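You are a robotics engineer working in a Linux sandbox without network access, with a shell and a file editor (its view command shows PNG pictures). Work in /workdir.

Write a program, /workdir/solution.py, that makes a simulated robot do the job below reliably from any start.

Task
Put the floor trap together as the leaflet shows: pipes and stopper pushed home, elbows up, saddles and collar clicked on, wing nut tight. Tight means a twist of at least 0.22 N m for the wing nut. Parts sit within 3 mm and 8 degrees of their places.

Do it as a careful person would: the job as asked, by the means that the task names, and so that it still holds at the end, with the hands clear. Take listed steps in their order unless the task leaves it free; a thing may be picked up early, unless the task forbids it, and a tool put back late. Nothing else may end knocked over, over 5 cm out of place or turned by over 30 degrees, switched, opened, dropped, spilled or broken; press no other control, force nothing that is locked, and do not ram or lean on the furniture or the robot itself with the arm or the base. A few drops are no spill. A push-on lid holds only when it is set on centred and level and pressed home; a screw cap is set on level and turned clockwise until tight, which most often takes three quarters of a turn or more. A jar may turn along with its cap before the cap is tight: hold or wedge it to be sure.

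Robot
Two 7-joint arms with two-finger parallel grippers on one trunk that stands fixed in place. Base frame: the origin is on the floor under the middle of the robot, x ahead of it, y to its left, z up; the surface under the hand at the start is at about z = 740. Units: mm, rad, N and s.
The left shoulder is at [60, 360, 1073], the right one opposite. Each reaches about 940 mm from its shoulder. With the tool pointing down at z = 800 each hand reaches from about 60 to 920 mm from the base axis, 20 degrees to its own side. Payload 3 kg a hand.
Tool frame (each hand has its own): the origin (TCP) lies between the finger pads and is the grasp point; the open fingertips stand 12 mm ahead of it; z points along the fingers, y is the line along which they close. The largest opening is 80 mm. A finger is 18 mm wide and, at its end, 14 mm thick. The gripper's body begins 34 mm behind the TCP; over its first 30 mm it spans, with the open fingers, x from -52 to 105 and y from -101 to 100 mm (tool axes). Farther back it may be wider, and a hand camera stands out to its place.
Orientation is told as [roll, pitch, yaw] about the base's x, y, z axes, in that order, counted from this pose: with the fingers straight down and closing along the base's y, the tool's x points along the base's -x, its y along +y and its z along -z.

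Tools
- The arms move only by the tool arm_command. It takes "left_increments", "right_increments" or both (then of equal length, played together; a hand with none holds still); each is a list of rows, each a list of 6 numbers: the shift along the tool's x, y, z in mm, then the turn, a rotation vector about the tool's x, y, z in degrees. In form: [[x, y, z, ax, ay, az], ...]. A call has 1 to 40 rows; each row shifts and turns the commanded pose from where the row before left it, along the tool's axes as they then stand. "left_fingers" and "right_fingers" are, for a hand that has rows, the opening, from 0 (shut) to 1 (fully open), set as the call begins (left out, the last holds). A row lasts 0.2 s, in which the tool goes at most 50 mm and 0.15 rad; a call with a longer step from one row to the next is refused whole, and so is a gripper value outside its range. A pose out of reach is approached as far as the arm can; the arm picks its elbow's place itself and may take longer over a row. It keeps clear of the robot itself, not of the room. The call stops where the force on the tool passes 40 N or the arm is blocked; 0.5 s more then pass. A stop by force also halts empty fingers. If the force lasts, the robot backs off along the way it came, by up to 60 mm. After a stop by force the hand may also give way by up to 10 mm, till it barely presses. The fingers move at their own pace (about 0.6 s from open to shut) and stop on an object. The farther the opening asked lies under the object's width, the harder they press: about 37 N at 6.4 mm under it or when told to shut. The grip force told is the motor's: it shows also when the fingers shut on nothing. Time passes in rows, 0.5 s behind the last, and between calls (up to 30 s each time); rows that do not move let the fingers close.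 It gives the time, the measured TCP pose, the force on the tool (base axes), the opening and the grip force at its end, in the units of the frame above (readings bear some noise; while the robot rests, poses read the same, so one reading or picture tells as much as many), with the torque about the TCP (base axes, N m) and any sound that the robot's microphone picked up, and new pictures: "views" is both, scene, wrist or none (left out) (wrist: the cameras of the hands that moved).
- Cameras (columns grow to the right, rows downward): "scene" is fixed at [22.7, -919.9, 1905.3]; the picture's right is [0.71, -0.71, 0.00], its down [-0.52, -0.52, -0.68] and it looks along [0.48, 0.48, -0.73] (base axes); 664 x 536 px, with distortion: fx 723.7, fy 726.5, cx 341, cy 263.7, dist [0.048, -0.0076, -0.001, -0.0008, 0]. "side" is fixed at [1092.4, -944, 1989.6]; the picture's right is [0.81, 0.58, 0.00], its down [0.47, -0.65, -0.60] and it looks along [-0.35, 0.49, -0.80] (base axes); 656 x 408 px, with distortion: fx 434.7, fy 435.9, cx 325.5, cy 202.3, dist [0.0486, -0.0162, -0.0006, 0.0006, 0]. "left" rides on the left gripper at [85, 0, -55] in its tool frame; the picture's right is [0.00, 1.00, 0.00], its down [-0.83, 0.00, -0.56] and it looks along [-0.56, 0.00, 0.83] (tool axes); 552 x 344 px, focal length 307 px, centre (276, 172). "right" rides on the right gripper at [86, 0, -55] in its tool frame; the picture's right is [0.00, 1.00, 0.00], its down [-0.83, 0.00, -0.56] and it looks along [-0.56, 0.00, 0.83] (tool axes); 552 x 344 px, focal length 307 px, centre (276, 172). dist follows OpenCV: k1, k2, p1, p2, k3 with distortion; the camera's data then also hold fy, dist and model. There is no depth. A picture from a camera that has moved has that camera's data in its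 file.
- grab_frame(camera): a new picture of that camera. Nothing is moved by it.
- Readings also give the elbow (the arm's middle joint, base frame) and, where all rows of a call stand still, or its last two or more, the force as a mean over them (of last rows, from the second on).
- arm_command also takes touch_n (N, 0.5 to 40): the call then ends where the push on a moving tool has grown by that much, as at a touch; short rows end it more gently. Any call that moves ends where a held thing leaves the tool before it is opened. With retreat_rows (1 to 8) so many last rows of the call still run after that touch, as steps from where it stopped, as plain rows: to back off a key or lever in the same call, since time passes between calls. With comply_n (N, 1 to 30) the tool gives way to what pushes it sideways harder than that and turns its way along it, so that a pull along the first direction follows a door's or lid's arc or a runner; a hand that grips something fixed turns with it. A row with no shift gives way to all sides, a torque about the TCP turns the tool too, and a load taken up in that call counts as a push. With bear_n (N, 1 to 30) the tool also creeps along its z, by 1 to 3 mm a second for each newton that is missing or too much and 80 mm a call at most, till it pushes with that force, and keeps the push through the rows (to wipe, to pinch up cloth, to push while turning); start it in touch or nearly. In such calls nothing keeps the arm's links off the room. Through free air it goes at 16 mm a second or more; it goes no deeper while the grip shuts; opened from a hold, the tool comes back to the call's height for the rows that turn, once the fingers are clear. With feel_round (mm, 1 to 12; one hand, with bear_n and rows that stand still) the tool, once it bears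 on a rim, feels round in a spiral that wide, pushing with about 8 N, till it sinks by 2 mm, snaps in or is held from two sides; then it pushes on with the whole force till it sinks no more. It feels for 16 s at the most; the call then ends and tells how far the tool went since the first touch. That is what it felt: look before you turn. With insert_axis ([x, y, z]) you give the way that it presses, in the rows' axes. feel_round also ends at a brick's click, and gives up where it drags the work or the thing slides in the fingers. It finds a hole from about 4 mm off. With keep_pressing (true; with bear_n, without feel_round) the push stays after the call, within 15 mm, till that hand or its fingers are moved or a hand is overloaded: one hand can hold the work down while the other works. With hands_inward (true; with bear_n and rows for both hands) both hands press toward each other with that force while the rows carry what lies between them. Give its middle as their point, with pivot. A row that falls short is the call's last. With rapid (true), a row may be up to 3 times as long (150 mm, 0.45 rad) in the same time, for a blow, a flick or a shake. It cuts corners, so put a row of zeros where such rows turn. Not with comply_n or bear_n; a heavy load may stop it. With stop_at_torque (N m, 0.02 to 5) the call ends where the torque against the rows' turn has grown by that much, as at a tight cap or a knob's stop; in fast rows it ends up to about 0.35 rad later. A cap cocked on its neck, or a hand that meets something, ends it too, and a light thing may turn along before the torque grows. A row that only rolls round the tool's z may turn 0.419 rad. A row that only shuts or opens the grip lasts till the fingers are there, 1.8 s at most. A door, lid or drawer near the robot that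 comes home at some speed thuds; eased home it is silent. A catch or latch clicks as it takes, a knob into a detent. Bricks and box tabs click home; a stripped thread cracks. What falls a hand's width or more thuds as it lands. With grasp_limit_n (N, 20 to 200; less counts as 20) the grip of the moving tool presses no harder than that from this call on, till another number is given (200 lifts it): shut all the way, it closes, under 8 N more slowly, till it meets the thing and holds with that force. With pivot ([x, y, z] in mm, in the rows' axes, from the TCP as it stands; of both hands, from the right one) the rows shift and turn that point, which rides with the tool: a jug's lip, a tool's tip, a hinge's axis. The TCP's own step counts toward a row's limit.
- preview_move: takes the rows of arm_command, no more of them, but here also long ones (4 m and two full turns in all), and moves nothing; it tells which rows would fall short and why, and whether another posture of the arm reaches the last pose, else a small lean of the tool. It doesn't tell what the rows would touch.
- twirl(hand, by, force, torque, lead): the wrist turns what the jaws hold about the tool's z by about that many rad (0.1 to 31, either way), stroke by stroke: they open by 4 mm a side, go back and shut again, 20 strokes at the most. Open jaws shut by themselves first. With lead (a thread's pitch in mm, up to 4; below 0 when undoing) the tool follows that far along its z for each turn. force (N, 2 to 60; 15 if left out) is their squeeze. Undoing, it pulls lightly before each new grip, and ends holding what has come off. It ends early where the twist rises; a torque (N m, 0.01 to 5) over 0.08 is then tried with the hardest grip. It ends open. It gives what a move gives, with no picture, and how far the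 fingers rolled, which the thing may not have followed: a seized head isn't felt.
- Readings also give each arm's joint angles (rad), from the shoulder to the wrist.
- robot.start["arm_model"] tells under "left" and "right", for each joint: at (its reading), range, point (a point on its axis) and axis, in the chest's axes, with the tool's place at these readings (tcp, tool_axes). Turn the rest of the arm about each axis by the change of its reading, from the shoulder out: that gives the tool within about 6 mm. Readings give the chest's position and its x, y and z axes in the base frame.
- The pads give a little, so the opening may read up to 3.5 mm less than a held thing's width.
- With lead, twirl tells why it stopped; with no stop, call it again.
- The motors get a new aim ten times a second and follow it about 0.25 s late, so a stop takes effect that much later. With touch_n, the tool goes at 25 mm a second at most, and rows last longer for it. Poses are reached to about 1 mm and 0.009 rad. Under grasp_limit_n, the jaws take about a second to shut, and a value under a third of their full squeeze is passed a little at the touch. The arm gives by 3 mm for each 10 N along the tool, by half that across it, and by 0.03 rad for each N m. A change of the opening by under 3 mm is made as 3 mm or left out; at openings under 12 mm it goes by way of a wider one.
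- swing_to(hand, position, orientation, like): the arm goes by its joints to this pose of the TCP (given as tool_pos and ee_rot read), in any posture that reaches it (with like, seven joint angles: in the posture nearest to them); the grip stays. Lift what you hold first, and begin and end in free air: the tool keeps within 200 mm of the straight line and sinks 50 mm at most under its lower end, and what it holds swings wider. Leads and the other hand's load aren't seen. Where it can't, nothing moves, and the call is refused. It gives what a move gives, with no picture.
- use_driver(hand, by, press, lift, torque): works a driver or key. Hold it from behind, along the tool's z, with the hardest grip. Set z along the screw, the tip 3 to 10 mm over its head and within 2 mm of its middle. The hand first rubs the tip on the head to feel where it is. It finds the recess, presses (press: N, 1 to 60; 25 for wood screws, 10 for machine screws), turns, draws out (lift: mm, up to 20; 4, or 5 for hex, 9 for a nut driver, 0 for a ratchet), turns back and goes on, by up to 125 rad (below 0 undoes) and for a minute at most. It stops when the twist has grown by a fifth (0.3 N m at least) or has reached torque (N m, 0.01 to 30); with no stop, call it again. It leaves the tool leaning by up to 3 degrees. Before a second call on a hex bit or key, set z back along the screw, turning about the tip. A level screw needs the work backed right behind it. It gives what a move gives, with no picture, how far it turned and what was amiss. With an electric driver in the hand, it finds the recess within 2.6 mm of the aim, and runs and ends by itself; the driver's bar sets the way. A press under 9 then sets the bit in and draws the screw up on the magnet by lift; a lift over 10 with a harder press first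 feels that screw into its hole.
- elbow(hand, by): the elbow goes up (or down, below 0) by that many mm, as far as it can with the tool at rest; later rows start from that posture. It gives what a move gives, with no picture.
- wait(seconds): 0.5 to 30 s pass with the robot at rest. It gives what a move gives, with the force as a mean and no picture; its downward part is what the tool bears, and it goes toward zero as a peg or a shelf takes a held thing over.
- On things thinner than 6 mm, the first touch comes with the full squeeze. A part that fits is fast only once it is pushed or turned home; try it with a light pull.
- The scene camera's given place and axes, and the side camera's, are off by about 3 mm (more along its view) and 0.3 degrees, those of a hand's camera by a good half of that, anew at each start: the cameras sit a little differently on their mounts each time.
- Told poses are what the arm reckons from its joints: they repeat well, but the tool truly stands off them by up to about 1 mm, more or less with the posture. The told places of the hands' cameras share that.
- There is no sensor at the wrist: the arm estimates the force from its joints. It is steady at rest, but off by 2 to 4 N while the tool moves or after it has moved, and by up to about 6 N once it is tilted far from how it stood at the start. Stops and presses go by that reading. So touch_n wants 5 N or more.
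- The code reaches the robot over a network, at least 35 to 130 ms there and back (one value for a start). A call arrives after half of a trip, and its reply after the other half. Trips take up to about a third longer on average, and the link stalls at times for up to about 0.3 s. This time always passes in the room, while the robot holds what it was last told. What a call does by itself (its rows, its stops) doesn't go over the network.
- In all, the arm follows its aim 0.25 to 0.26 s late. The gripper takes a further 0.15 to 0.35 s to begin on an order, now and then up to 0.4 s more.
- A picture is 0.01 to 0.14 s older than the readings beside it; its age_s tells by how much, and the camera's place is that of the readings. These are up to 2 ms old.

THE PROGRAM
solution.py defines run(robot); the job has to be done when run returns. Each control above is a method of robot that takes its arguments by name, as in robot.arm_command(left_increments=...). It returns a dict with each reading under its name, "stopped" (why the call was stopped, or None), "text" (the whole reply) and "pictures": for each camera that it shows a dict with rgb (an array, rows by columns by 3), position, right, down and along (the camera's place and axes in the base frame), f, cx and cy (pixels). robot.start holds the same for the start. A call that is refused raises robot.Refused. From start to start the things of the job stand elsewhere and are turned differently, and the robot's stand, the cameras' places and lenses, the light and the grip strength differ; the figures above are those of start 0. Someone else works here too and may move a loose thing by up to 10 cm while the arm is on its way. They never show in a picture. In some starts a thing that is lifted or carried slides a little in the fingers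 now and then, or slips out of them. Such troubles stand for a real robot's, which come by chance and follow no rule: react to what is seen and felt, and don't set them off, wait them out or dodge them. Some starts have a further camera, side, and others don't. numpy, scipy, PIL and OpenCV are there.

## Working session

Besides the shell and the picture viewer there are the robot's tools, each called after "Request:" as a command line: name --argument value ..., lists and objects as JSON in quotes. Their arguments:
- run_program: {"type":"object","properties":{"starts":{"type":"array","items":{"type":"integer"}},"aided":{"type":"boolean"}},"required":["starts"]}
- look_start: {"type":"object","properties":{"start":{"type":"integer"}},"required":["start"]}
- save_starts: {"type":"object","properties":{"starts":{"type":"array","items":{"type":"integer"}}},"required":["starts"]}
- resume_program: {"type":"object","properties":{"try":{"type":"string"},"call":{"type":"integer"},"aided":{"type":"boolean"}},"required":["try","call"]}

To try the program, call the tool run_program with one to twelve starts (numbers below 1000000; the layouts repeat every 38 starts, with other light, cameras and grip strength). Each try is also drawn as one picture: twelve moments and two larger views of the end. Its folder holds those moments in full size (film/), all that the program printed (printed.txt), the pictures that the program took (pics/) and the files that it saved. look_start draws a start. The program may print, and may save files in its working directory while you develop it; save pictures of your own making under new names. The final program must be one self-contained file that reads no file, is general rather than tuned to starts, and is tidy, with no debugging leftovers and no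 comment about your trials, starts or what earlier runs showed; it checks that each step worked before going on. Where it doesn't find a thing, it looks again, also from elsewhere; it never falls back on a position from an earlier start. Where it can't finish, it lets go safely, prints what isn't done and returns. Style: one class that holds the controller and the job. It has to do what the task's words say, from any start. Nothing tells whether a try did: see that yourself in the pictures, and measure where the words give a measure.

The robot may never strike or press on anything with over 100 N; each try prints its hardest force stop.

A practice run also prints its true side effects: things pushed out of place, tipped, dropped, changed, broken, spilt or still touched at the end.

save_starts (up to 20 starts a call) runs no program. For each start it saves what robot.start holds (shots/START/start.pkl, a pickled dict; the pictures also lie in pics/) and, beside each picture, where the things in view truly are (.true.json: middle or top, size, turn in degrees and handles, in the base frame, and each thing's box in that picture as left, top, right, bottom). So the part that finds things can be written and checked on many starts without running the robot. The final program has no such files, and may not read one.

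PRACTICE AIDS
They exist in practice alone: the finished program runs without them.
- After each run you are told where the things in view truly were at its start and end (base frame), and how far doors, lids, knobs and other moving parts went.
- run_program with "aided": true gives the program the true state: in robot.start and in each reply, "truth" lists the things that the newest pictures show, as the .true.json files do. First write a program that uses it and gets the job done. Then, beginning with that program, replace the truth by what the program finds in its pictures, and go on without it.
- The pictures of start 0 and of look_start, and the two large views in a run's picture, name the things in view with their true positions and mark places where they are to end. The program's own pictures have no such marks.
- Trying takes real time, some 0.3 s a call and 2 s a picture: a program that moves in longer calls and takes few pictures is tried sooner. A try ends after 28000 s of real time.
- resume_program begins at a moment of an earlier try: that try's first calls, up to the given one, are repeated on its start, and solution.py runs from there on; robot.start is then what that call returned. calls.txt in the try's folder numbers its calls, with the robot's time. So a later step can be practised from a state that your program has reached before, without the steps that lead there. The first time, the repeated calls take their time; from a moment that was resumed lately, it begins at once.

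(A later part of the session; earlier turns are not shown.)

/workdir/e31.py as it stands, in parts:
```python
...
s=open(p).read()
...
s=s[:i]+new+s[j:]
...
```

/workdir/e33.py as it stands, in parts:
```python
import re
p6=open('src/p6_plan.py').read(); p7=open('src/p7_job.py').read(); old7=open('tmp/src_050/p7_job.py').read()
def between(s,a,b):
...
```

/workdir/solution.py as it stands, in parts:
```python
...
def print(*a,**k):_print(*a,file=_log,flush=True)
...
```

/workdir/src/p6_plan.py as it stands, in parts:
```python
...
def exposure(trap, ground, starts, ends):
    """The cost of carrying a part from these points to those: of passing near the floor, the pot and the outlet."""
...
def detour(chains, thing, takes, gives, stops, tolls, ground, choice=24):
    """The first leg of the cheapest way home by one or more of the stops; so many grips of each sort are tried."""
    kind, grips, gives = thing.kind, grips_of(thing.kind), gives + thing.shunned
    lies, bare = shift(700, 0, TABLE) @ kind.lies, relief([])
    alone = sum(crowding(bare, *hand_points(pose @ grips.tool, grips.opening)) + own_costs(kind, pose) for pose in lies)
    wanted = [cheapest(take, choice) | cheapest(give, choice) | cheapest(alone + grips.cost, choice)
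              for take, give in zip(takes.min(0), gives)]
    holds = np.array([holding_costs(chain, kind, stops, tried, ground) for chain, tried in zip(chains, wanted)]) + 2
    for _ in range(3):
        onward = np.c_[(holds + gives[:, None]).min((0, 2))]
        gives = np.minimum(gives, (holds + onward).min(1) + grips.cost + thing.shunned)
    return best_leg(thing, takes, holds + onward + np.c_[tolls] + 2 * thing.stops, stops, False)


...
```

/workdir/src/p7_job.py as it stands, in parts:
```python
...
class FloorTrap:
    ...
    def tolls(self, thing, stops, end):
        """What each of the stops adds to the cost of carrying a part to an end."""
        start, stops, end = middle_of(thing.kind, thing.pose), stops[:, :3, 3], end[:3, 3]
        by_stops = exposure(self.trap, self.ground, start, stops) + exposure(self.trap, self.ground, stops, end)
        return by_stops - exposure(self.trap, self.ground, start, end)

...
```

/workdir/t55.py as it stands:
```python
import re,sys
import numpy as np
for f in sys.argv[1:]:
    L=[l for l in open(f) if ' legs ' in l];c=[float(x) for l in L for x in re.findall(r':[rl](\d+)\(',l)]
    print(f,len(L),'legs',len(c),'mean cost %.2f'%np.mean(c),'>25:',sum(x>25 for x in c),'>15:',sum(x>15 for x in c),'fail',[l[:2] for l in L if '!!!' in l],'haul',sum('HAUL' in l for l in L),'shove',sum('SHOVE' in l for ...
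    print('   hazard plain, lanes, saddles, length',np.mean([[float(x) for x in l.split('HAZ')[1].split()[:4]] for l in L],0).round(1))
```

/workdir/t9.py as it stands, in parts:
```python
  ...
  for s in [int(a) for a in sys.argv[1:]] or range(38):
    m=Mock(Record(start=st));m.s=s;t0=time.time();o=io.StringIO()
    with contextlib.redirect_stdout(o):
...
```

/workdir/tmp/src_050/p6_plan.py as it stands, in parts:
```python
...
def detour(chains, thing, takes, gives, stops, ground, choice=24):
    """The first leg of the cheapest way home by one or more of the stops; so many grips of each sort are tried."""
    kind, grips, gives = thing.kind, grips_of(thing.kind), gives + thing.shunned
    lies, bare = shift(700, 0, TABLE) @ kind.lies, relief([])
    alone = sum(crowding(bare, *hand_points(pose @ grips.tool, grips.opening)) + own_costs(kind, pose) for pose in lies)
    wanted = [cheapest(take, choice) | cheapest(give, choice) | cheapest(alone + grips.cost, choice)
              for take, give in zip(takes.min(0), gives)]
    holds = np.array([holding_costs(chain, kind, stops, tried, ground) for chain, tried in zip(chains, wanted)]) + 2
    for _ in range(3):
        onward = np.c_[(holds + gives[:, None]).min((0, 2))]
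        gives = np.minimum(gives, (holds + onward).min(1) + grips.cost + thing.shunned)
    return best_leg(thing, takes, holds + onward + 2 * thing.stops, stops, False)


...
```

```bash
cd /workdir && tail -5 tmp/m0.txt | cut -c1-300; tail -5 tmp/m1.txt | cut -c1-300; cat truth.py; python3 t55.py tmp/base38.txt 2>&1 | head -2; ls shots | tr '\n' ' '
```

```text
        ~~~~~~~~~~^^
  File "/workdir/src/p7_job.py", line 752, in assemble
    except (Setback, Impasse, self.robot.Refused) as reason:
                              ^^^^^^^^^^^^^^^^^^
AttributeError: 'types.SimpleNamespace' object has no attribute 'Refused'
33 (644,-80) n16 baf:r1(7>10)h3.8 out:l8(1>2)h0.3 out:r1(2>0)h1.9 sto:l6(0>0)h0.2 sto:l3(19>19)h1.0 bra:l5(3>3)h0.3 bra:r1(3>0)h4.1 bra:l2(3>0)h0.5 bra:l1(3>0)h9.1 sad:r12(26>64)h0.0 sad:r1(10>10)h1.1 sad:r8(21>69)h0.8 sad:r1(14>14)h3.0 sad:r16(1>0)h0.3 sad:r14(26>64)h0.0 sad:r1(10>10)h1.3 bun:r2(5>
34 (644,-30) n16 *sad:r21(10>10)s0,6,0.0h1.5 baf:r1(7>10)h3.8 out:l6(1>2)h0.1 out:l2(15>14)h1.7 sto:l3(19>19)h1.3 bra:l6(3>3)h0.4 bra:r3(13>10)h4.1 bra:l2(3>0)h0.5 bra:l1(3>0)h8.0 sad:r12(26>64)h0.2 sad:r1(10>10)h1.0 sad:r12(26>64)h0.3 sad:r3(10>10)h3.1 sad:r14(26>64)h0.5 sad:r1(10>10)h1.2 bun:l5(4>
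35 (644,70) n16 baf:r1(7>10)h3.8 out:l7(8>7)h0.4 out:l1(2>0)h2.2 sto:l7(0>0)h0.2 sto:l3(19>19)h1.2 bra:l5(3>0)h3.6 bra:l2(3>0)h0.5 bra:l1(3>0)h8.4 sad:r18(0>0)h0.4 sad:r14(26>64)h0.0 sad:r1(10>10)h1.4 sad:l1(10>10)h7.8 sad:r16(3>3)h0.4 sad:r14(26>64)h0.0 sad:r1(10>10)h1.6 bun:l1(0>0)h4.7 bun:l1(0>0)
36 (644,-30) n16 *bun:l16(10>10)s0,12,-1.0h4.2 baf:r1(7>10)h3.8 out:l8(8>7)h0.4 out:l2(15>14)h1.5 sto:l3(20>19)h1.2 bra:l7(6>6)h3.4 bra:r3(6>10)h0.6 bra:l3(13>10)h0.5 bra:l1(3>0)h8.4 sad:r14(10>80)h0.0 sad:r1(10>10)h1.1 sad:r14(21>69)h0.0 sad:r2(14>14)h3.0 sad:r10(26>64)h1.3 sad:r1(10>10)h1.3 bun:r1
37 (694,20) n16 *sad:r23(14>13)s0,-12,0.0h0.9 baf:r1(2>0)h3.8 out:l4(11>31)h1.8 sto:l3(19>19)h1.4 bra:l3(3>3)h4.0 bra:r1(3>0)h0.5 bra:l1(3>0)h0.4 bra:l1(3>0)h7.8 sad:r1(10>10)h4.8 sad:r23(36>36)h0.1 sad:r18(0>0)h0.0 sad:r20(0>0)h0.0 sad:r22(0>0)h0.0 sad:r24(0>0)h0.0 sad:r13(26>64)h5.8 sad:l1(10>10)h
import json,glob
def truth(i):
    T={}
    for f in glob.glob(f'shots/{i}/pics/*.true.json'):
        for t in json.load(open(f))['things']:
            T[(t['name'],tuple(t['centre']))]=t
    return [T[k] for k in sorted(T)]
tmp/base38.txt 38 legs 804 mean cost 4.53 >25: 0 >15: 43 fail ['30'] haul 1 shove 0 t 668
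Traceback (most recent call last):
0 1 10 11 12 13 14 15 16 17 18 19 2 20 21 22 23 24 25 26 27 28 29 3 30 31 32 33 34 35 36 37 4 5 6 7 8 9 
```

```bash
cd /workdir && cut -c1-220 tmp/m0.txt | tail -42
```

```text
 0 (695,-80) n16 *bun:l16(40>40)h1.2 baf:r1(7>10)h3.8 out:l10(1>2)h0.3 out:r3(12>14)h1.6 sto:l3(19>19)h1.2 bra:l7(13>13)h0.3 bra:r3(13>10)h4.5 bra:l2(3>0)h0.5 bra:l1(3>0)h7.0 sad:r18(13>13)h0.5 sad:r14(26>64)h0.0 sad:r1(
 1 (644,70) n16 *bun:l6(4>4)h2.0 *bra:l7(3>3)h0.3 baf:r1(7>10)h3.8 out:l3(11>10)h1.8 sto:l3(19>19)h1.1 bra:l5(12>10)h7.8 bra:l1(3>0)h1.3 bra:l1(3>0)h5.8 sad:r14(15>75)h0.5 sad:r1(10>10)h1.4 sad:l11(26>64)h8.1 sad:l1(10>1
 2 (644,-80) n16 *bun:r24(0>0)s-15,0,-0.7h2.2 baf:r1(7>10)h3.8 out:l4(11>31)h1.8 sto:l6(10>10)h0.2 sto:l3(19>19)h1.0 bra:l2(3>3)h0.6 bra:r1(3>0)h4.1 bra:l1(3>0)h0.4 bra:l1(3>0)h9.6 sad:r21(5>5)h0.5 sad:r14(26>64)h0.0 sad
 3 (644,-80) n16 *bun:l11(15>15)h5.2 baf:r1(7>10)h3.8 out:l8(1>2)h0.2 out:l3(19>26)h1.7 sto:l3(19>19)h1.3 bra:r5(12>10)h9.3 bra:l2(3>0)h0.3 bra:l1(3>0)h4.8 sad:r18(6>5)h0.2 sad:r14(26>64)h0.0 sad:r1(10>10)h0.9 sad:r5(26>
 4 (644,-80) n16 *sad:r19(5>5)h1.5 baf:r1(7>10)h3.8 out:l7(1>2)h0.4 out:r1(2>0)h2.0 sto:l7(0>0)h0.2 sto:l3(19>19)h1.0 bra:l5(3>3)h0.4 bra:r1(3>0)h4.1 bra:l2(3>0)h0.5 bra:l1(3>0)h7.0 sad:r1(10>10)h1.1 sad:r13(26>64)h0.3 s
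 5 (694,20) n16 baf:r1(2>0)h3.8 out:l4(11>31)h1.8 sto:l3(19>19)h1.2 bra:l3(3>3)h6.8 bra:r1(3>0)h0.5 bra:l2(3>0)h0.6 bra:l1(3>0)h4.3 sad:r18(5>5)h0.3 sad:r14(26>64)h0.0 sad:r1(10>10)h1.2 sad:r24(36>36)h0.3 sad:r18(26>64)h
 6 (695,20) n16 baf:r1(2>0)h3.8 out:l9(11>12)h0.3 out:l4(12>31)h2.1 sto:l3(19>19)h1.1 bra:l8(3>3)h5.1 bra:r1(3>0)h0.5 bra:l2(3>0)h0.5 bra:l1(3>0)h7.8 sad:r18(10>10)h0.1 sad:r14(21>69)h0.4 sad:r1(10>10)h0.7 sad:r11(21>69)
Traceback (most recent call last):
  File "/workdir/src/p7_job.py", line 748, in assemble
    self.achieve(self.goals[0])
    ~~~~~~~~~~~~^^^^^^^^^^^^^^^
  File "/workdir/src/p7_job.py", line 742, in achieve
    raise Impasse(f"the {goal.name} could not be fitted")
lab.Impasse: the baffle could not be fitted

During handling of the above exception, another exception occurred:

Traceback (most recent call last):
  File "/workdir/t9.py", line 31, in <module>
    try:m.assemble()
        ~~~~~~~~~~^^
  File "/workdir/src/p7_job.py", line 752, in assemble
    except (Setback, Impasse, self.robot.Refused) as reason:
                              ^^^^^^^^^^^^^^^^^^
AttributeError: 'types.SimpleNamespace' object has no attribute 'Refused'
```

```bash
cd /workdir && sed -i 's/Mock(Record(start=st))/Mock(Record(start=st,Refused=KeyError))/' t9.py && export OMP_NUM_THREADS=1; python3 t9.py 7 | cut -c1-900; grep '^ 7 ' tmp/base38.txt | cut -c1-500; grep '^30 ' tmp/base38.txt tmp/m1.txt | cut -c1-700
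```

```text
 7 (694,-80) n16 *col:r16(0>0)h0.1 *col:r18(0>0)h0.0 *col:r20(0>0)h0.0 *col:r22(0>0)h0.0 *col:r24(0>0)h0.0 *col:r26(0>0)h0.0 *col:r28(0>0)h0.0 *col:r30(0>0)h0.0 *col:r32(0>0)h0.0 *col:r34(0>0)h0.0 *col:r36(0>0)h0.0 *col:r38(0>0)h0.0 *col:r40(0>0)h0.0 *col:r42(0>0)h0.0 *col:r44(0>0)h0.0 *col:r46(0>0)h0.0 HAZ 0.1 0.1 0.0 346 legs 16 t338 !!! Stopping: the baffle could not be fitted.
Not done: baffle, outlet, stopper, branch, branch, branch, saddle, saddle, saddle, bung, bung, bung, collar, lid, nut
 7 (694,-80) n16 *col:r11(0>0) *col:l7(30>30)HAUL[ 0. 80.  0.] *col:r10(0>0) *bun:l9(30>30) baf:r1(7>10) out:l6(1>2) out:r2(12>14) sto:l7(10>10) sto:l3(19>19) bra:l6(3>3) bra:r1(3>0) bra:l4(3>0) bra:l1(3>0) sad:r12(26>64) sad:r1(10>10) sad:r12(21>69) sad:l1(10>10) sad:r13(15>75) sad:r1(10>10) bun:r1(0>0) bun:l1(0>0) bun:l1(0>0) col:r3(19>20) lid:r1(0>0) nut:r0(0>0) legs 25 t45 
tmp/base38.txt:30 (695,-30) n16 baf:r1(7>10) out:l8(1>2) out:r3(19>26) sto:l8(19>19) sto:l3(19>19) bra:l6(3>3) bra:r1(3>0) bra:l2(3>0) bra:l1(3>0) sad:r17(3>3) sad:r14(26>64) sad:r1(10>10) sad:r12(21>69) sad:l1(10>10) legs 14 t16 !!! Stopping: no grip leads the saddle to its place.
tmp/m1.txt:30 (695,-30) n16 DRAGr9/29[-20 -35   0] baf:r1(7>10)h3.8 out:l10(1>2)h0.5 out:r3(19>26)h2.2 sto:l7(19>19)h0.1 sto:l3(19>19)h1.1 bra:l6(3>3)h3.6 bra:r1(3>0)h0.7 bra:l2(3>0)h0.6 bra:l1(3>0)h7.7 sad:r21(20>20)h0.4 sad:r14(26>64)h0.0 sad:r1(10>10)h1.1 sad:r18(3>3)h0.2 sad:r18(26>64)h5.2 sad:l1(10>10)h1.3 sad:r12(21>69)h0.5 sad:r1(10>10)h1.5 bun:l4(30>30)h5.1 bun:l2(20>19)h0.5 bun:l1(0>0)h6.7 col:r3(20>20)h4.4 lid:r1(0>0)h5.9 nut:r5(0>0)h1.9 nut:r0(0>0)h4.2 HAZ 59.2 59.2 10.2 7801 legs 24 t31 
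```

```bash
cd /workdir && cat > e34.py <<'EOF'
p6=open('src/p6_plan.py').read(); p7=open('src/p7_job.py').read()
def sub(s,a,b):
    assert s.count(a)==1,(a,s.count(a)); return s.replace(a,b)
p6=sub(p6,"for chain, tried in zip(chains, wanted)]) + 2\n","for chain, tried in zip(chains, wanted)])\n    holds += 2 + np.c_[tolls] / 2\n")
p6=sub(p6,"holds + onward + np.c_[tolls] + 2 * thing.stops","holds + onward + 2 * thing.stops")
p7=sub(p7,"return by_stops - exposure(self.trap, self.ground, start, end)","return np.maximum(by_stops - exposure(self.trap, self.ground, start, end), 0)")
open('src/p6_plan.py','w').write(p6); open('src/p7_job.py','w').write(p7)
EOF
python3 e34.py; export OMP_NUM_THREADS=1; (python3 t9.py $(seq 0 18) > tmp/m0.txt 2>&1 & python3 t9.py $(seq 19 37) > tmp/m1.txt 2>&1; wait); cat tmp/m0.txt tmp/m1.txt > tmp/m.txt; python3 t55.py tmp/m.txt; grep -E '^( 7|37|30) ' tmp/m.txt | cut -c1-700
```

```text
tmp/m.txt 38 legs 808 mean cost 4.78 >25: 0 >15: 50 fail [] haul 1 shove 0 t 768
   hazard plain, lanes, saddles, length [  59.3   59.3   11.3 6766.4]
 7 (694,-80) n16 *col:r16(0>0)h6.4 *col:l7(30>30)HAUL[ 0. 80.  0.]h0.0 *col:l12(0>0)h1.8 *bun:l22(30>30)h1.8 baf:r1(7>10)h3.8 out:l9(8>7)h0.3 out:r3(12>14)h1.6 sto:l7(10>10)h0.2 sto:l3(19>19)h1.2 bra:l7(3>3)h0.4 bra:r3(13>10)h4.5 bra:l4(3>0)h0.6 bra:l1(3>0)h7.3 sad:r12(26>64)h0.0 sad:r1(10>10)h1.2 sad:r13(21>69)h6.8 sad:l1(10>10)h0.7 sad:r13(15>75)h3.0 sad:r1(10>10)h2.3 bun:r2(10>10)h7.9 bun:l1(0>0)h1.3 bun:l1(0>0)h7.8 col:l3(19>19)h5.1 lid:r1(0>0)h4.8 nut:r0(0>0)h7.6 HAZ 78.3 78.3 13.9 7989 legs 25 t50 
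30 (695,-30) n16 DRAGr9/29[-20 -35   0] baf:r1(7>10)h3.8 out:l10(1>2)h0.5 out:r3(19>26)h2.2 sto:l8(19>19)h0.6 sto:l3(19>19)h1.8 bra:l6(3>3)h3.6 bra:r1(3>0)h0.7 bra:l2(3>0)h0.6 bra:l1(3>0)h7.7 sad:r22(20>20)h0.4 sad:r14(26>64)h0.0 sad:r1(10>10)h1.1 sad:r21(3>3)h0.2 sad:r18(26>64)h5.2 sad:l1(10>10)h1.3 sad:r12(21>69)h1.2 sad:r1(10>10)h0.9 bun:l4(30>30)h5.1 bun:l2(20>19)h0.5 bun:l1(0>0)h6.7 col:r3(20>20)h4.4 lid:r1(0>0)h5.9 nut:r7(0>0)h2.9 nut:r0(0>0)h4.4 HAZ 61.8 61.8 10.4 8488 legs 24 t32 
37 (694,20) n16 *sad:r24(14>13)s0,-12,0.0h0.9 baf:r1(2>0)h3.8 out:l4(11>31)h1.8 sto:l3(19>19)h1.4 bra:l6(3>3)h0.8 bra:r1(3>0)h11.9 bra:l1(3>0)h0.4 bra:l1(3>0)h7.8 sad:r1(10>10)h4.8 sad:r14(26>64)h5.8 sad:l1(10>10)h0.7 sad:r23(36>36)h0.3 sad:r14(26>64)h0.2 sad:r1(10>10)h1.3 bun:l7(30>30)s0,0,0.5h4.5 bun:l1(0>0)h0.4 bun:l1(0>0)h7.9 col:r3(19>19)h4.9 lid:r1(0>0)h4.7 nut:r0(0>0)h5.8 HAZ 70.3 70.3 14.0 6753 legs 20 t19 
```

```bash
cd /workdir && grep -n "tolls" src/p6_plan.py src/p7_job.py | cut -c1-150; grep -n "WEIGHT\|LANES\|risks\|environ" src/p*.py; awk 'length>120 {print FILENAME": "FNR}' src/p*.py; cat src/p[1-7]*.py > tmp/final.py && python3 tmp/unused.py; python3 - <<'EOF'
import re
for l in open('/workdir/tmp/m.txt'):
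    legs=re.findall(r'\*?(\w{3}):[rl](\d+)\((\d+)>(\d+)\)\S*?h([\d.]+)',l)
    print(l[:2],len(legs),end=' | ')
EOF
./build.sh && tail -4 solution.py
```

```text
src/p6_plan.py:234:def detour(chains, thing, takes, gives, stops, tolls, ground, choice=24):
src/p6_plan.py:242:    holds += 2 + np.c_[tolls] / 2
src/p7_job.py:581:    def tolls(self, thing, stops, end):
src/p7_job.py:598:        return detour(self.chains, thing, takes, gives, stops, self.tolls(thing, stops, goal.seats[0]), later)
src/p7_job.py:608:            gives, tolls = costs.min(1), self.tolls(thing, stops, ends[0])
src/p7_job.py:609:            leg = min(leg, detour(self.chains, thing, takes, gives, stops, tolls, self.ground, choice), key=cost_of)
unused def run
unused def __init__
 0 23 |  1 20 |  2 23 |  3 22 |  4 22 |  5 21 |  6 22 |  7 24 |  8 18 |  9 20 | 10 21 | 11 20 | 12 21 | 13 21 | 14 21 | 15 19 | 16 20 | 17 22 | 18 20 | 19 21 | 20 19 | 21 25 | 22 21 | 23 20 | 24 21 | 25 20 | 26 21 | 27 21 | 28 23 | 29 21 | 30 24 | 31 21 | 32 23 | 33 22 | 34 22 | 35 21 | 36 21 | 37 20 | RESUME=None
POP=0
STOP=''
DROP=[]
```

Request:
run_program --starts '[148,149,150,151,152,153,154,155,156,157,158,159]'

```text
start 148: the program ran to its end; ended at 1442 s after 788 calls; force stops 0; side effects: none; picture: runs/056_start148/film.png
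truly, at the start (base frame, mm): test bung middle [669.0, 236.0, 756.0], turned 14.0 degrees; test bung middle [816.0, 92.0, 756.0], turned -165.0 degrees; test bung middle [536.0, 210.0, 756.0], turned 15.0 degrees; siphon baffle middle [731.0, -305.0, 787.0], turned -90.0 degrees; sealing lid middle [611.0, -538.0, 752.0], turned -93.0 degrees; inlet branch middle [510.0, 371.0, 777.0], turned 160.0 degrees; pipe saddle middle [706.0, -423.0, 748.0], turned 158.0 degrees; inlet branch middle [608.0, 369.0, 777.0], turned -176.0 degrees; pipe saddle middle [603.0, -328.0, 748.0], turned -168.0 degrees; inlet branch middle [683.0, 348.0, 777.0], turned 177.0 degrees; pipe saddle middle [811.0, -54.0, 748.0], turned -156.0 degrees; blanking stopper middle [786.0, 191.0, 763.0], turned -154.0 degrees; outlet pipe middle [768.0, 345.0, 772.0], turned -180.0 degrees; riser collar middle [847.0, -403.0, 759.0], turned -61.0 degrees; wing nut middle [549.0, -427.0, 750.0], turned -168.0 degrees
truly, at the end (base frame, mm): test bung middle [693.0, 118.0, 831.0], turned 89.0 degrees; test bung middle [694.0, -179.0, 832.0], turned -90.0 degrees; test bung middle [519.0, -122.0, 831.0], turned -89.0 degrees; siphon baffle middle [669.0, -30.0, 830.0], turned 90.0 degrees; sealing lid middle [645.0, -30.0, 892.0], turned -63.0 degrees; inlet branch middle [548.0, -100.0, 791.0], turned -54.0 degrees; pipe saddle middle [677.0, 68.0, 784.0], turned 72.0 degrees; inlet branch middle [682.0, 83.0, 791.0], turned 162.0 degrees; pipe saddle middle [677.0, -128.0, 784.0], turned -72.0 degrees; inlet branch middle [682.0, -144.0, 791.0], turned 18.0 degrees; pipe saddle middle [562.0, -91.0, 784.0], turned -144.0 degrees; blanking stopper middle [580.0, 17.0, 777.0], turned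 -126.0 degrees; outlet pipe middle [754.0, -30.0, 814.0], turned 90.0 degrees; riser collar middle [645.0, -30.0, 868.0], turned 120.0 degrees; wing nut middle [645.0, -30.0, 915.0], turned -15.0 degrees

start 149: the program ran to its end; ended at 1505 s after 794 calls; force stops 2, the hardest at 40 N; side effects: none; picture: runs/056_start149/film.png
truly, at the start (base frame, mm): test bung middle [821.0, 164.0, 756.0], turned 23.0 degrees; test bung middle [511.0, 336.0, 756.0], turned -92.0 degrees; test bung middle [850.0, 472.0, 756.0], turned 19.0 degrees; siphon baffle middle [731.0, -205.0, 787.0], turned -90.0 degrees; sealing lid middle [527.0, -431.0, 752.0], turned 119.0 degrees; inlet branch middle [507.0, 488.0, 777.0], turned -172.0 degrees; pipe saddle middle [791.0, -71.0, 748.0], turned -107.0 degrees; inlet branch middle [599.0, 480.0, 777.0], turned -170.0 degrees; pipe saddle middle [814.0, -233.0, 748.0], turned -34.0 degrees; inlet branch middle [689.0, 397.0, 777.0], turned 176.0 degrees; pipe saddle middle [607.0, -142.0, 769.0], turned -107.0 degrees; blanking stopper middle [827.0, 312.0, 763.0], turned 145.0 degrees; outlet pipe middle [768.0, 445.0, 772.0], turned -180.0 degrees; riser collar middle [743.0, -380.0, 759.0], turned 25.0 degrees; wing nut middle [524.0, -296.0, 750.0], turned -167.0 degrees
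truly, at the end (base frame, mm): test bung middle [693.0, -79.0, 832.0], turned 90.0 degrees; test bung middle [693.0, 218.0, 832.0], turned -90.0 degrees; test bung middle [520.0, -22.0, 831.0], turned -90.0 degrees; siphon baffle middle [669.0, 70.0, 830.0], turned 90.0 degrees; sealing lid middle [645.0, 69.0, 892.0], turned 27.0 degrees; inlet branch middle [548.0, 0.0, 791.0], turned -54.0 degrees; pipe saddle middle [677.0, -28.0, 784.0], turned -72.0 degrees; inlet branch middle [682.0, 183.0, 791.0], turned 162.0 degrees; pipe saddle middle [562.0, 9.0, 784.0], turned -144.0 degrees; inlet branch middle [682.0, -44.0, 791.0], turned 18.0 degrees; pipe saddle middle [677.0, 168.0, 784.0], turned -108.0 degrees; blanking stopper middle [580.0, 117.0, 777.0], turned -126.0 degrees; outlet pipe middle [754.0, 70.0, 814.0], turned 90.0 degrees; riser collar middle [645.0, 70.0, 868.0], turned -116.0 degrees; wing nut middle [645.0, 70.0, 915.0], turned 69.0 degrees

start 150: the program ran to its end; ended at 1446 s after 823 calls; force stops 0; side effects: none; picture: runs/056_start150/film.png
truly, at the start (base frame, mm): test bung middle [497.0, 244.0, 756.0], turned 89.0 degrees; test bung middle [576.0, 242.0, 756.0], turned -50.0 degrees; test bung middle [796.0, 2.0, 756.0], turned -133.0 degrees; siphon baffle middle [731.0, -305.0, 787.0], turned -90.0 degrees; sealing lid middle [667.0, -465.0, 752.0], turned -80.0 degrees; inlet branch middle [504.0, 371.0, 777.0], turned 161.0 degrees; pipe saddle middle [504.0, -465.0, 748.0], turned -121.0 degrees; inlet branch middle [596.0, 359.0, 777.0], turned -170.0 degrees; pipe saddle middle [828.0, -294.0, 748.0], turned -86.0 degrees; inlet branch middle [674.0, 309.0, 777.0], turned 179.0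 degrees; pipe saddle middle [634.0, -298.0, 748.0], turned 93.0 degrees; blanking stopper middle [811.0, 244.0, 763.0], turned -161.0 degrees; outlet pipe middle [768.0, 345.0, 772.0], turned -180.0 degrees; riser collar middle [913.0, -460.0, 759.0], turned 158.0 degrees; wing nut middle [489.0, -377.0, 750.0], turned -37.0 degrees
truly, at the end (base frame, mm): test bung middle [519.0, -122.0, 832.0], turned 90.0 degrees; test bung middle [693.0, 119.0, 831.0], turned -89.0 degrees; test bung middle [694.0, -179.0, 832.0], turned -88.0 degrees; siphon baffle middle [669.0, -30.0, 830.0], turned 90.0 degrees; sealing lid middle [645.0, -30.0, 892.0], turned 7.0 degrees; inlet branch middle [548.0, -100.0, 791.0], turned -54.0 degrees; pipe saddle middle [562.0, -91.0, 784.0], turned -144.0 degrees; inlet branch middle [682.0, 83.0, 791.0], turned 162.0 degrees; pipe saddle middle [677.0, 68.0, 784.0], turned 72.0 degrees; inlet branch middle [682.0, -144.0, 791.0], turned 18.0 degrees; pipe saddle middle [677.0, -128.0, 784.0], turned -72.0 degrees; blanking stopper middle [580.0, 17.0, 777.0], turned -126.0 degrees; outlet pipe middle [754.0, -30.0, 814.0], turned 90.0 degrees; riser collar middle [645.0, -30.0, 868.0], turned -145.0 degrees; wing nut middle [645.0, -30.0, 915.0], turned -13.0 degrees

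start 151: the program ran to its end; ended at 986 s after 476 calls; force stops 0; side effects: none; picture: runs/056_start151/film.png
truly, at the start (base frame, mm): test bung middle [745.0, 259.0, 756.0], turned -159.0 degrees; test bung middle [573.0, 525.0, 756.0], turned 124.0 degrees; test bung middle [867.0, 84.0, 756.0], turned -74.0 degrees; siphon baffle middle [782.0, -255.0, 787.0], turned -90.0 degrees; sealing lid middle [630.0, -322.0, 752.0], turned -100.0 degrees; inlet branch middle [560.0, 410.0, 777.0], turned 163.0 degrees; pipe saddle middle [868.0, -107.0, 748.0], turned 93.0 degrees; inlet branch middle [645.0, 293.0, 777.0], turned 178.0 degrees; pipe saddle middle [924.0, -280.0, 748.0], turned 151.0 degrees; inlet branch middle [720.0, 413.0, 777.0], turned -179.0 degrees; pipe saddle middle [507.0, 38.0, 769.0], turned -13.0 degrees; blanking stopper middle [855.0, 220.0, 763.0], turned -156.0 degrees; outlet pipe middle [818.0, 395.0, 772.0], turned -180.0 degrees; riser collar middle [795.0, -458.0, 759.0], turned 88.0 degrees; wing nut middle [597.0, -532.0, 750.0], turned -41.0 degrees
truly, at the end (base frame, mm): test bung middle [745.0, 259.0, 756.0], turned -159.0 degrees; test bung middle [573.0, 525.0, 756.0], turned 124.0 degrees; test bung middle [867.0, 84.0, 756.0], turned -74.0 degrees; siphon baffle middle [719.0, 20.0, 830.0], turned -90.0 degrees; sealing lid middle [630.0, -322.0, 752.0], turned -100.0 degrees; inlet branch middle [598.0, -50.0, 791.0], turned -54.0 degrees; pipe saddle middle [727.0, 118.0, 784.0], turned 72.0 degrees; inlet branch middle [732.0, -94.0, 791.0], turned 18.0 degrees; pipe saddle middle [1005.0, -307.0, 748.0], turned 150.0 degrees; inlet branch middle [732.0, 134.0, 791.0],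 turned 162.0 degrees; pipe saddle middle [727.0, -78.0, 784.0], turned -72.0 degrees; blanking stopper middle [630.0, 67.0, 777.0], turned -126.0 degrees; outlet pipe middle [804.0, 20.0, 814.0], turned 90.0 degrees; riser collar middle [795.0, -458.0, 759.0], turned 88.0 degrees; wing nut middle [597.0, -532.0, 750.0], turned -41.0 degrees

start 152: the program ran to its end; ended at 1906 s after 927 calls; force stops 0; side effects: none; picture: runs/056_start152/film.png
truly, at the start (base frame, mm): test bung middle [559.0, 162.0, 756.0], turned 79.0 degrees; test bung middle [852.0, 9.0, 756.0], turned -167.0 degrees; test bung middle [668.0, 167.0, 756.0], turned -107.0 degrees; siphon baffle middle [782.0, -355.0, 787.0], turned -90.0 degrees; sealing lid middle [676.0, -575.0, 752.0], turned 77.0 degrees; inlet branch middle [571.0, 292.0, 777.0], turned 179.0 degrees; pipe saddle middle [548.0, -542.0, 748.0], turned -84.0 degrees; inlet branch middle [653.0, 303.0, 777.0], turned 173.0 degrees; pipe saddle middle [807.0, -554.0, 748.0], turned 20.0 degrees; inlet branch middle [730.0, 283.0, 777.0], turned -178.0 degrees; pipe saddle middle [860.0, -169.0, 748.0], turned 36.0 degrees; blanking stopper middle [832.0, 193.0, 763.0], turned 178.0 degrees; outlet pipe middle [818.0, 295.0, 772.0], turned -180.0 degrees; riser collar middle [939.0, -485.0, 759.0], turned 171.0 degrees; wing nut middle [564.0, -389.0, 750.0], turned 14.0 degrees
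truly, at the end (base frame, mm):

start 153: the program ran to its end; ended at 1706 s after 890 calls; force stops 1, the hardest at 40 N; side effects: none; picture: runs/056_start153/film.png
truly, at the start (base frame, mm): test bung middle [838.0, 230.0, 756.0], turned -158.0 degrees; test bung middle [795.0, 75.0, 756.0], turned -129.0 degrees; test bung middle [852.0, 358.0, 756.0], turned -177.0 degrees; siphon baffle middle [731.0, -205.0, 787.0], turned -90.0 degrees; sealing lid middle [630.0, -392.0, 752.0], turned -99.0 degrees; inlet branch middle [499.0, 425.0, 777.0], turned -176.0 degrees; pipe saddle middle [501.0, -462.0, 748.0], turned 3.0 degrees; inlet branch middle [580.0, 404.0, 777.0], turned 173.0 degrees; pipe saddle middle [822.0, -137.0, 748.0], turned -135.0 degrees; inlet branch middle [679.0, 324.0, 777.0], turned 179.0 degrees; pipe saddle middle [478.0, -238.0, 748.0], turned 180.0 degrees; blanking stopper middle [770.0, 332.0, 763.0], turned 173.0 degrees; outlet pipe middle [768.0, 445.0, 772.0], turned -180.0 degrees; riser collar middle [793.0, -358.0, 759.0], turned 92.0 degrees; wing nut middle [567.0, -158.0, 750.0], turned -15.0 degrees
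truly, at the end (base frame, mm): test bung middle [694.0, 218.0, 831.0], turned -89.0 degrees; test bung middle [693.0, -79.0, 831.0], turned -91.0 degrees; test bung middle [519.0, -22.0, 832.0], turned -90.0 degrees; sealing lid middle [645.0, 70.0, 892.0], turned -70.0 degrees; inlet branch middle [682.0, 183.0, 791.0], turned 162.0 degrees; pipe saddle middle [562.0, 9.0, 784.0], turned -144.0 degrees; inlet branch middle [682.0, -44.0, 791.0], turned 18.0 degrees; pipe saddle middle [677.0, -28.0, 784.0], turned -72.0 degrees; inlet branch middle [548.0, 0.0, 791.0], turned -54.0 degrees; pipe saddle middle [677.0, 168.0, 784.0], turned 72.0 degrees; blanking stopper middle [580.0, 117.0, 777.0], turned -126.0 degrees; outlet pipe middle [754.0, 70.0, 814.0], turned 90.0 degrees; riser collar middle [645.0, 70.0, 868.0], turned 153.0 degrees; wing nut middle [645.0, 70.0, 915.0], turned -14.0 degrees

start 154: the program ran to its end; ended at 1764 s after 948 calls; force stops 0; side effects: none; picture: runs/056_start154/film.png
truly, at the start (base frame, mm): test bung middle [498.0, 179.0, 756.0], turned -86.0 degrees; test bung middle [630.0, 178.0, 756.0], turned -63.0 degrees; test bung middle [841.0, -43.0, 756.0], turned 61.0 degrees; siphon baffle middle [731.0, -355.0, 787.0], turned -90.0 degrees; sealing lid middle [615.0, -503.0, 752.0], turned 29.0 degrees; inlet branch middle [489.0, 326.0, 777.0], turned -178.0 degrees; pipe saddle middle [601.0, -364.0, 748.0], turned -4.0 degrees; inlet branch middle [578.0, 300.0, 777.0], turned 178.0 degrees; pipe saddle middle [817.0, -287.0, 748.0], turned 60.0 degrees; inlet branch middle [670.0, 323.0, 777.0], turned -176.0 degrees; pipe saddle middle [829.0, -179.0, 748.0], turned 79.0 degrees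; blanking stopper middle [816.0, 110.0, 763.0], turned 142.0 degrees; outlet pipe middle [768.0, 295.0, 772.0], turned -180.0 degrees; riser collar middle [861.0, -499.0, 759.0], turned 116.0 degrees; wing nut middle [486.0, -417.0, 750.0], turned 31.0 degrees
truly, at the end (base frame, mm): test bung middle [517.0, -171.0, 831.0], turned -90.0 degrees; test bung middle [694.0, 69.0, 831.0], turned -90.0 degrees; test bung middle [694.0, -229.0, 831.0], turned 91.0 degrees; siphon baffle middle [669.0, -80.0, 830.0], turned 90.0 degrees; sealing lid middle [645.0, -81.0, 892.0], turned 86.0 degrees; inlet branch middle [547.0, -151.0, 790.0], turned -55.0 degrees; pipe saddle middle [562.0, -141.0, 784.0], turned -144.0 degrees; inlet branch middle [682.0, -194.0, 791.0], turned 18.0 degrees; pipe saddle middle [677.0, 18.0, 784.0], turned -108.0 degrees; inlet branch middle [682.0, 33.0, 791.0], turned 162.0 degrees; pipe saddle middle [677.0, -178.0, 784.0], turned -72.0 degrees; blanking stopper middle [580.0, -33.0, 777.0], turned -126.0 degrees; outlet pipe middle [754.0, -80.0, 814.0], turned 90.0 degrees; riser collar middle [645.0, -80.0, 868.0], turned 154.0 degrees; wing nut middle [645.0, -80.0, 915.0], turned 98.0 degrees

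start 155: the program ran to its end; ended at 1461 s after 795 calls; force stops 0; side effects: none; picture: runs/056_start155/film.png
truly, at the start (base frame, mm): test bung middle [488.0, 163.0, 756.0], turned -88.0 degrees; test bung middle [623.0, 170.0, 756.0], turned 86.0 degrees; test bung middle [808.0, 3.0, 756.0], turned -118.0 degrees; siphon baffle middle [731.0, -355.0, 787.0], turned -90.0 degrees; sealing lid middle [626.0, -516.0, 752.0], turned 46.0 degrees; inlet branch middle [526.0, 265.0, 777.0], turned -178.0 degrees; pipe saddle middle [810.0, -205.0, 748.0], turned 159.0 degrees; inlet branch middle [601.0, 297.0, 777.0], turned -176.0 degrees; pipe saddle middle [567.0, -360.0, 748.0], turned -30.0 degrees; inlet branch middle [691.0, 307.0, 777.0], turned -179.0 degrees; pipe saddle middle [489.0, -548.0, 748.0], turned -160.0 degrees; blanking stopper middle [781.0, 145.0, 763.0], turned -158.0 degrees; outlet pipe middle [768.0, 295.0, 772.0], turned -180.0 degrees; riser collar middle [838.0, -544.0, 759.0], turned 59.0 degrees; wing nut middle [868.0, -333.0, 750.0], turned -160.0 degrees
truly, at the end (base frame, mm): test bung middle [519.0, -173.0, 831.0], turned -89.0 degrees; test bung middle [694.0, 69.0, 831.0], turned 91.0 degrees; test bung middle [694.0, -228.0, 831.0], turned -90.0 degrees; siphon baffle middle [669.0, -81.0, 830.0], turned 90.0 degrees; sealing lid middle [645.0, -80.0, 892.0], turned -136.0 degrees; inlet branch middle [682.0, -194.0, 791.0], turned 18.0 degrees; pipe saddle middle [677.0, -178.0, 784.0], turned -72.0 degrees; inlet branch middle [548.0, -150.0, 791.0], turned -54.0 degrees; pipe saddle middle [677.0, 18.0, 784.0], turned -108.0 degrees; inlet branch middle [682.0, 33.0, 791.0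], turned 162.0 degrees; pipe saddle middle [562.0, -141.0, 784.0], turned -144.0 degrees; blanking stopper middle [580.0, -33.0, 777.0], turned -126.0 degrees; outlet pipe middle [754.0, -80.0, 814.0], turned 90.0 degrees; riser collar middle [645.0, -80.0, 868.0], turned 117.0 degrees; wing nut middle [645.0, -80.0, 915.0], turned 122.0 degrees

start 156: the program ran to its end; ended at 1934 s after 1035 calls; force stops 0; side effects: none; picture: runs/056_start156/film.png
truly, at the start (base frame, mm): test bung middle [487.0, 158.0, 756.0], turned -170.0 degrees; test bung middle [708.0, 164.0, 756.0], turned 164.0 degrees; test bung middle [804.0, 16.0, 756.0], turned -131.0 degrees; siphon baffle middle [731.0, -355.0, 787.0], turned -90.0 degrees; sealing lid middle [541.0, -531.0, 752.0], turned -84.0 degrees; inlet branch middle [516.0, 275.0, 777.0], turned -176.0 degrees; pipe saddle middle [619.0, -337.0, 769.0], turned 89.0 degrees; inlet branch middle [595.0, 310.0, 777.0], turned 174.0 degrees; pipe saddle middle [731.0, -554.0, 748.0], turned 126.0 degrees; inlet branch middle [678.0, 302.0, 777.0], turned 172.0 degrees; pipe saddle middle [808.0, -114.0, 748.0], turned -16.0 degrees; blanking stopper middle [803.0, 150.0, 763.0], turned 151.0 degrees; outlet pipe middle [768.0, 295.0, 772.0], turned -180.0 degrees; riser collar middle [902.0, -425.0, 759.0], turned -158.0 degrees; wing nut middle [465.0, -316.0, 750.0], turned -114.0 degrees
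truly, at the end (base frame, mm): test bung middle [694.0, 68.0, 831.0], turned 91.0 degrees; test bung middle [694.0, -228.0, 831.0], turned -91.0 degrees; test bung middle [518.0, -171.0, 831.0], turned -89.0 degrees; siphon baffle middle [669.0, -81.0, 830.0], turned 90.0 degrees; sealing lid middle [645.0, -80.0, 892.0], turned 8.0 degrees; inlet branch middle [548.0, -150.0, 791.0], turned -54.0 degrees; pipe saddle middle [677.0, -178.0, 784.0], turned -72.0 degrees; inlet branch middle [682.0, 33.0, 791.0], turned 162.0 degrees; pipe saddle middle [562.0, -141.0, 784.0], turned -144.0 degrees; inlet branch middle [682.0, -194.0, 791.0], turned 18.0 degrees; pipe saddle middle [677.0, 18.0, 784.0], turned -108.0 degrees; blanking stopper middle [580.0, -33.0, 777.0], turned -126.0 degrees; outlet pipe middle [754.0, -80.0, 814.0], turned 90.0 degrees; riser collar middle [645.0, -80.0, 868.0], turned 41.0 degrees; wing nut middle [645.0, -80.0, 915.0], turned -43.0 degrees

start 157: the program ran to its end; ended at 1562 s after 843 calls; force stops 0; side effects: none; picture: runs/056_start157/film.png
truly, at the start (base frame, mm): test bung middle [630.0, 286.0, 756.0], turned 2.0 degrees; test bung middle [855.0, 180.0, 756.0], turned 41.0 degrees; test bung middle [759.0, 295.0, 756.0], turned 133.0 degrees; siphon baffle middle [781.0, -255.0, 787.0], turned -90.0 degrees; sealing lid middle [677.0, -461.0, 752.0], turned -77.0 degrees; inlet branch middle [547.0, 371.0, 777.0], turned 176.0 degrees; pipe saddle middle [642.0, -334.0, 748.0], turned -78.0 degrees; inlet branch middle [625.0, 398.0, 777.0], turned 174.0 degrees; pipe saddle middle [912.0, -301.0, 748.0], turned -119.0 degrees; inlet branch middle [728.0, 428.0, 777.0], turned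 -162.0 degrees; pipe saddle middle [847.0, -142.0, 748.0], turned -132.0 degrees; blanking stopper middle [868.0, 271.0, 763.0], turned -166.0 degrees; outlet pipe middle [818.0, 394.0, 772.0], turned -180.0 degrees; riser collar middle [854.0, -433.0, 759.0], turned -100.0 degrees; wing nut middle [576.0, -238.0, 750.0], turned -70.0 degrees
truly, at the end (base frame, mm): test bung middle [569.0, -72.0, 831.0], turned 90.0 degrees; test bung middle [744.0, -128.0, 831.0], turned -90.0 degrees; test bung middle [744.0, 168.0, 831.0], turned -90.0 degrees; siphon baffle middle [719.0, 20.0, 830.0], turned -90.0 degrees; sealing lid middle [695.0, 20.0, 892.0], turned 40.0 degrees; inlet branch middle [732.0, -94.0, 791.0], turned 18.0 degrees; pipe saddle middle [727.0, 118.0, 784.0], turned -108.0 degrees; inlet branch middle [732.0, 133.0, 791.0], turned 162.0 degrees; pipe saddle middle [612.0, -41.0, 784.0], turned -144.0 degrees; inlet branch middle [598.0, -50.0, 791.0], turned -54.0 degrees; pipe saddle middle [727.0, -78.0, 784.0], turned 108.0 degrees; blanking stopper middle [630.0, 67.0, 777.0], turned -126.0 degrees; outlet pipe middle [804.0, 20.0, 814.0], turned 90.0 degrees; riser collar middle [695.0, 20.0, 868.0], turned -142.0 degrees; wing nut middle [695.0, 20.0, 915.0], turned 67.0 degrees

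start 158: the program ran to its end; ended at 801 s after 356 calls; force stops 0; side effects: ft drain on the floor; picture: runs/056_start158/film.png
truly, at the start (base frame, mm): test bung middle [573.0, 302.0, 756.0], turned -167.0 degrees; test bung middle [713.0, 269.0, 756.0], turned -79.0 degrees; test bung middle [897.0, 300.0, 756.0], turned -107.0 degrees; siphon baffle middle [781.0, -255.0, 787.0], turned -90.0 degrees; sealing lid middle [670.0, -376.0, 752.0], turned 88.0 degrees; inlet branch middle [563.0, 414.0, 777.0], turned 161.0 degrees; pipe saddle middle [633.0, -251.0, 748.0], turned -135.0 degrees; inlet branch middle [657.0, 428.0, 777.0], turned -180.0 degrees; pipe saddle middle [859.0, -308.0, 748.0], turned 8.0 degrees; inlet branch middle [730.0, 385.0, 777.0], turned 173.0 degrees; pipe saddle middle [838.0, -198.0, 748.0], turned -155.0 degrees; blanking stopper middle [793.0, 258.0, 763.0], turned 159.0 degrees; outlet pipe middle [818.0, 394.0, 772.0], turned -180.0 degrees; riser collar middle [847.0, -444.0, 759.0], turned -94.0 degrees; wing nut middle [542.0, -362.0, 750.0], turned 21.0 degrees
truly, at the end (base frame, mm): test bung middle [573.0, 302.0, 756.0], turned -167.0 degrees; test bung middle [713.0, 269.0, 756.0], turned -79.0 degrees; test bung middle [897.0, 300.0, 756.0], turned -107.0 degrees; siphon baffle middle [719.0, 20.0, 830.0], turned 90.0 degrees; sealing lid middle [670.0, -376.0, 752.0], turned 88.0 degrees; inlet branch middle [563.0, 414.0, 777.0], turned 161.0 degrees; pipe saddle middle [633.0, -251.0, 748.0], turned -135.0 degrees; inlet branch middle [657.0, 428.0, 777.0], turned -180.0 degrees; pipe saddle middle [859.0, -308.0, 748.0], turned 8.0 degrees; inlet branch middle [730.0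, 385.0, 777.0], turned 173.0 degrees; pipe saddle middle [838.0, -198.0, 748.0], turned -155.0 degrees; blanking stopper middle [793.0, 258.0, 763.0], turned 159.0 degrees; outlet pipe middle [718.0, 79.0, 27.0], turned -21.0 degrees; riser collar middle [847.0, -444.0, 759.0], turned -94.0 degrees; wing nut middle [542.0, -362.0, 750.0], turned 21.0 degrees

start 159: the program ran to its end; ended at 1876 s after 955 calls; force stops 0; side effects: none; picture: runs/056_start159/film.png
truly, at the start (base frame, mm): test bung middle [559.0, 164.0, 756.0], turned -82.0 degrees; test bung middle [650.0, 183.0, 756.0], turned -60.0 degrees; test bung middle [875.0, -24.0, 756.0], turned -64.0 degrees; siphon baffle middle [781.0, -355.0, 787.0], turned -90.0 degrees; sealing lid middle [646.0, -553.0, 752.0], turned -25.0 degrees; inlet branch middle [564.0, 291.0, 777.0], turned -179.0 degrees; pipe saddle middle [579.0, -414.0, 748.0], turned -88.0 degrees; inlet branch middle [632.0, 299.0, 777.0], turned 176.0 degrees; pipe saddle middle [502.0, -568.0, 748.0], turned -3.0 degrees; inlet branch middle [731.0, 307.0, 777.0], turned -163.0 degrees; pipe saddle middle [673.0, -329.0, 748.0], turned -91.0 degrees; blanking stopper middle [835.0, 156.0, 763.0], turned 155.0 degrees; outlet pipe middle [818.0, 294.0, 772.0], turned -180.0 degrees; riser collar middle [859.0, -526.0, 759.0], turned 58.0 degrees; wing nut middle [516.0, -293.0, 750.0], turned 45.0 degrees
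truly, at the end (base frame, mm): test bung middle [569.0, -173.0, 831.0], turned 91.0 degrees; test bung middle [744.0, 68.0, 832.0], turned 92.0 degrees; test bung middle [744.0, -229.0, 832.0], turned 90.0 degrees; siphon baffle middle [719.0, -80.0, 830.0], turned 90.0 degrees; sealing lid middle [695.0, -81.0, 892.0], turned -147.0 degrees; inlet branch middle [598.0, -150.0, 791.0], turned -54.0 degrees; pipe saddle middle [727.0, 18.0, 784.0], turned -108.0 degrees; inlet branch middle [732.0, 33.0, 791.0], turned 162.0 degrees; pipe saddle middle [612.0, -141.0, 784.0], turned -144.0 degrees; inlet branch middle [732.0, -194.0, 791.0], turned 18.0 degrees; pipe saddle middle [727.0, -178.0, 784.0], turned -72.0 degrees; blanking stopper middle [630.0, -33.0, 777.0], turned -126.0 degrees; outlet pipe middle [804.0, -80.0, 814.0], turned 90.0 degrees; riser collar middle [695.0, -80.0, 868.0], turned 93.0 degrees; wing nut middle [695.0, -80.0, 915.0], turned 72.0 degrees
```

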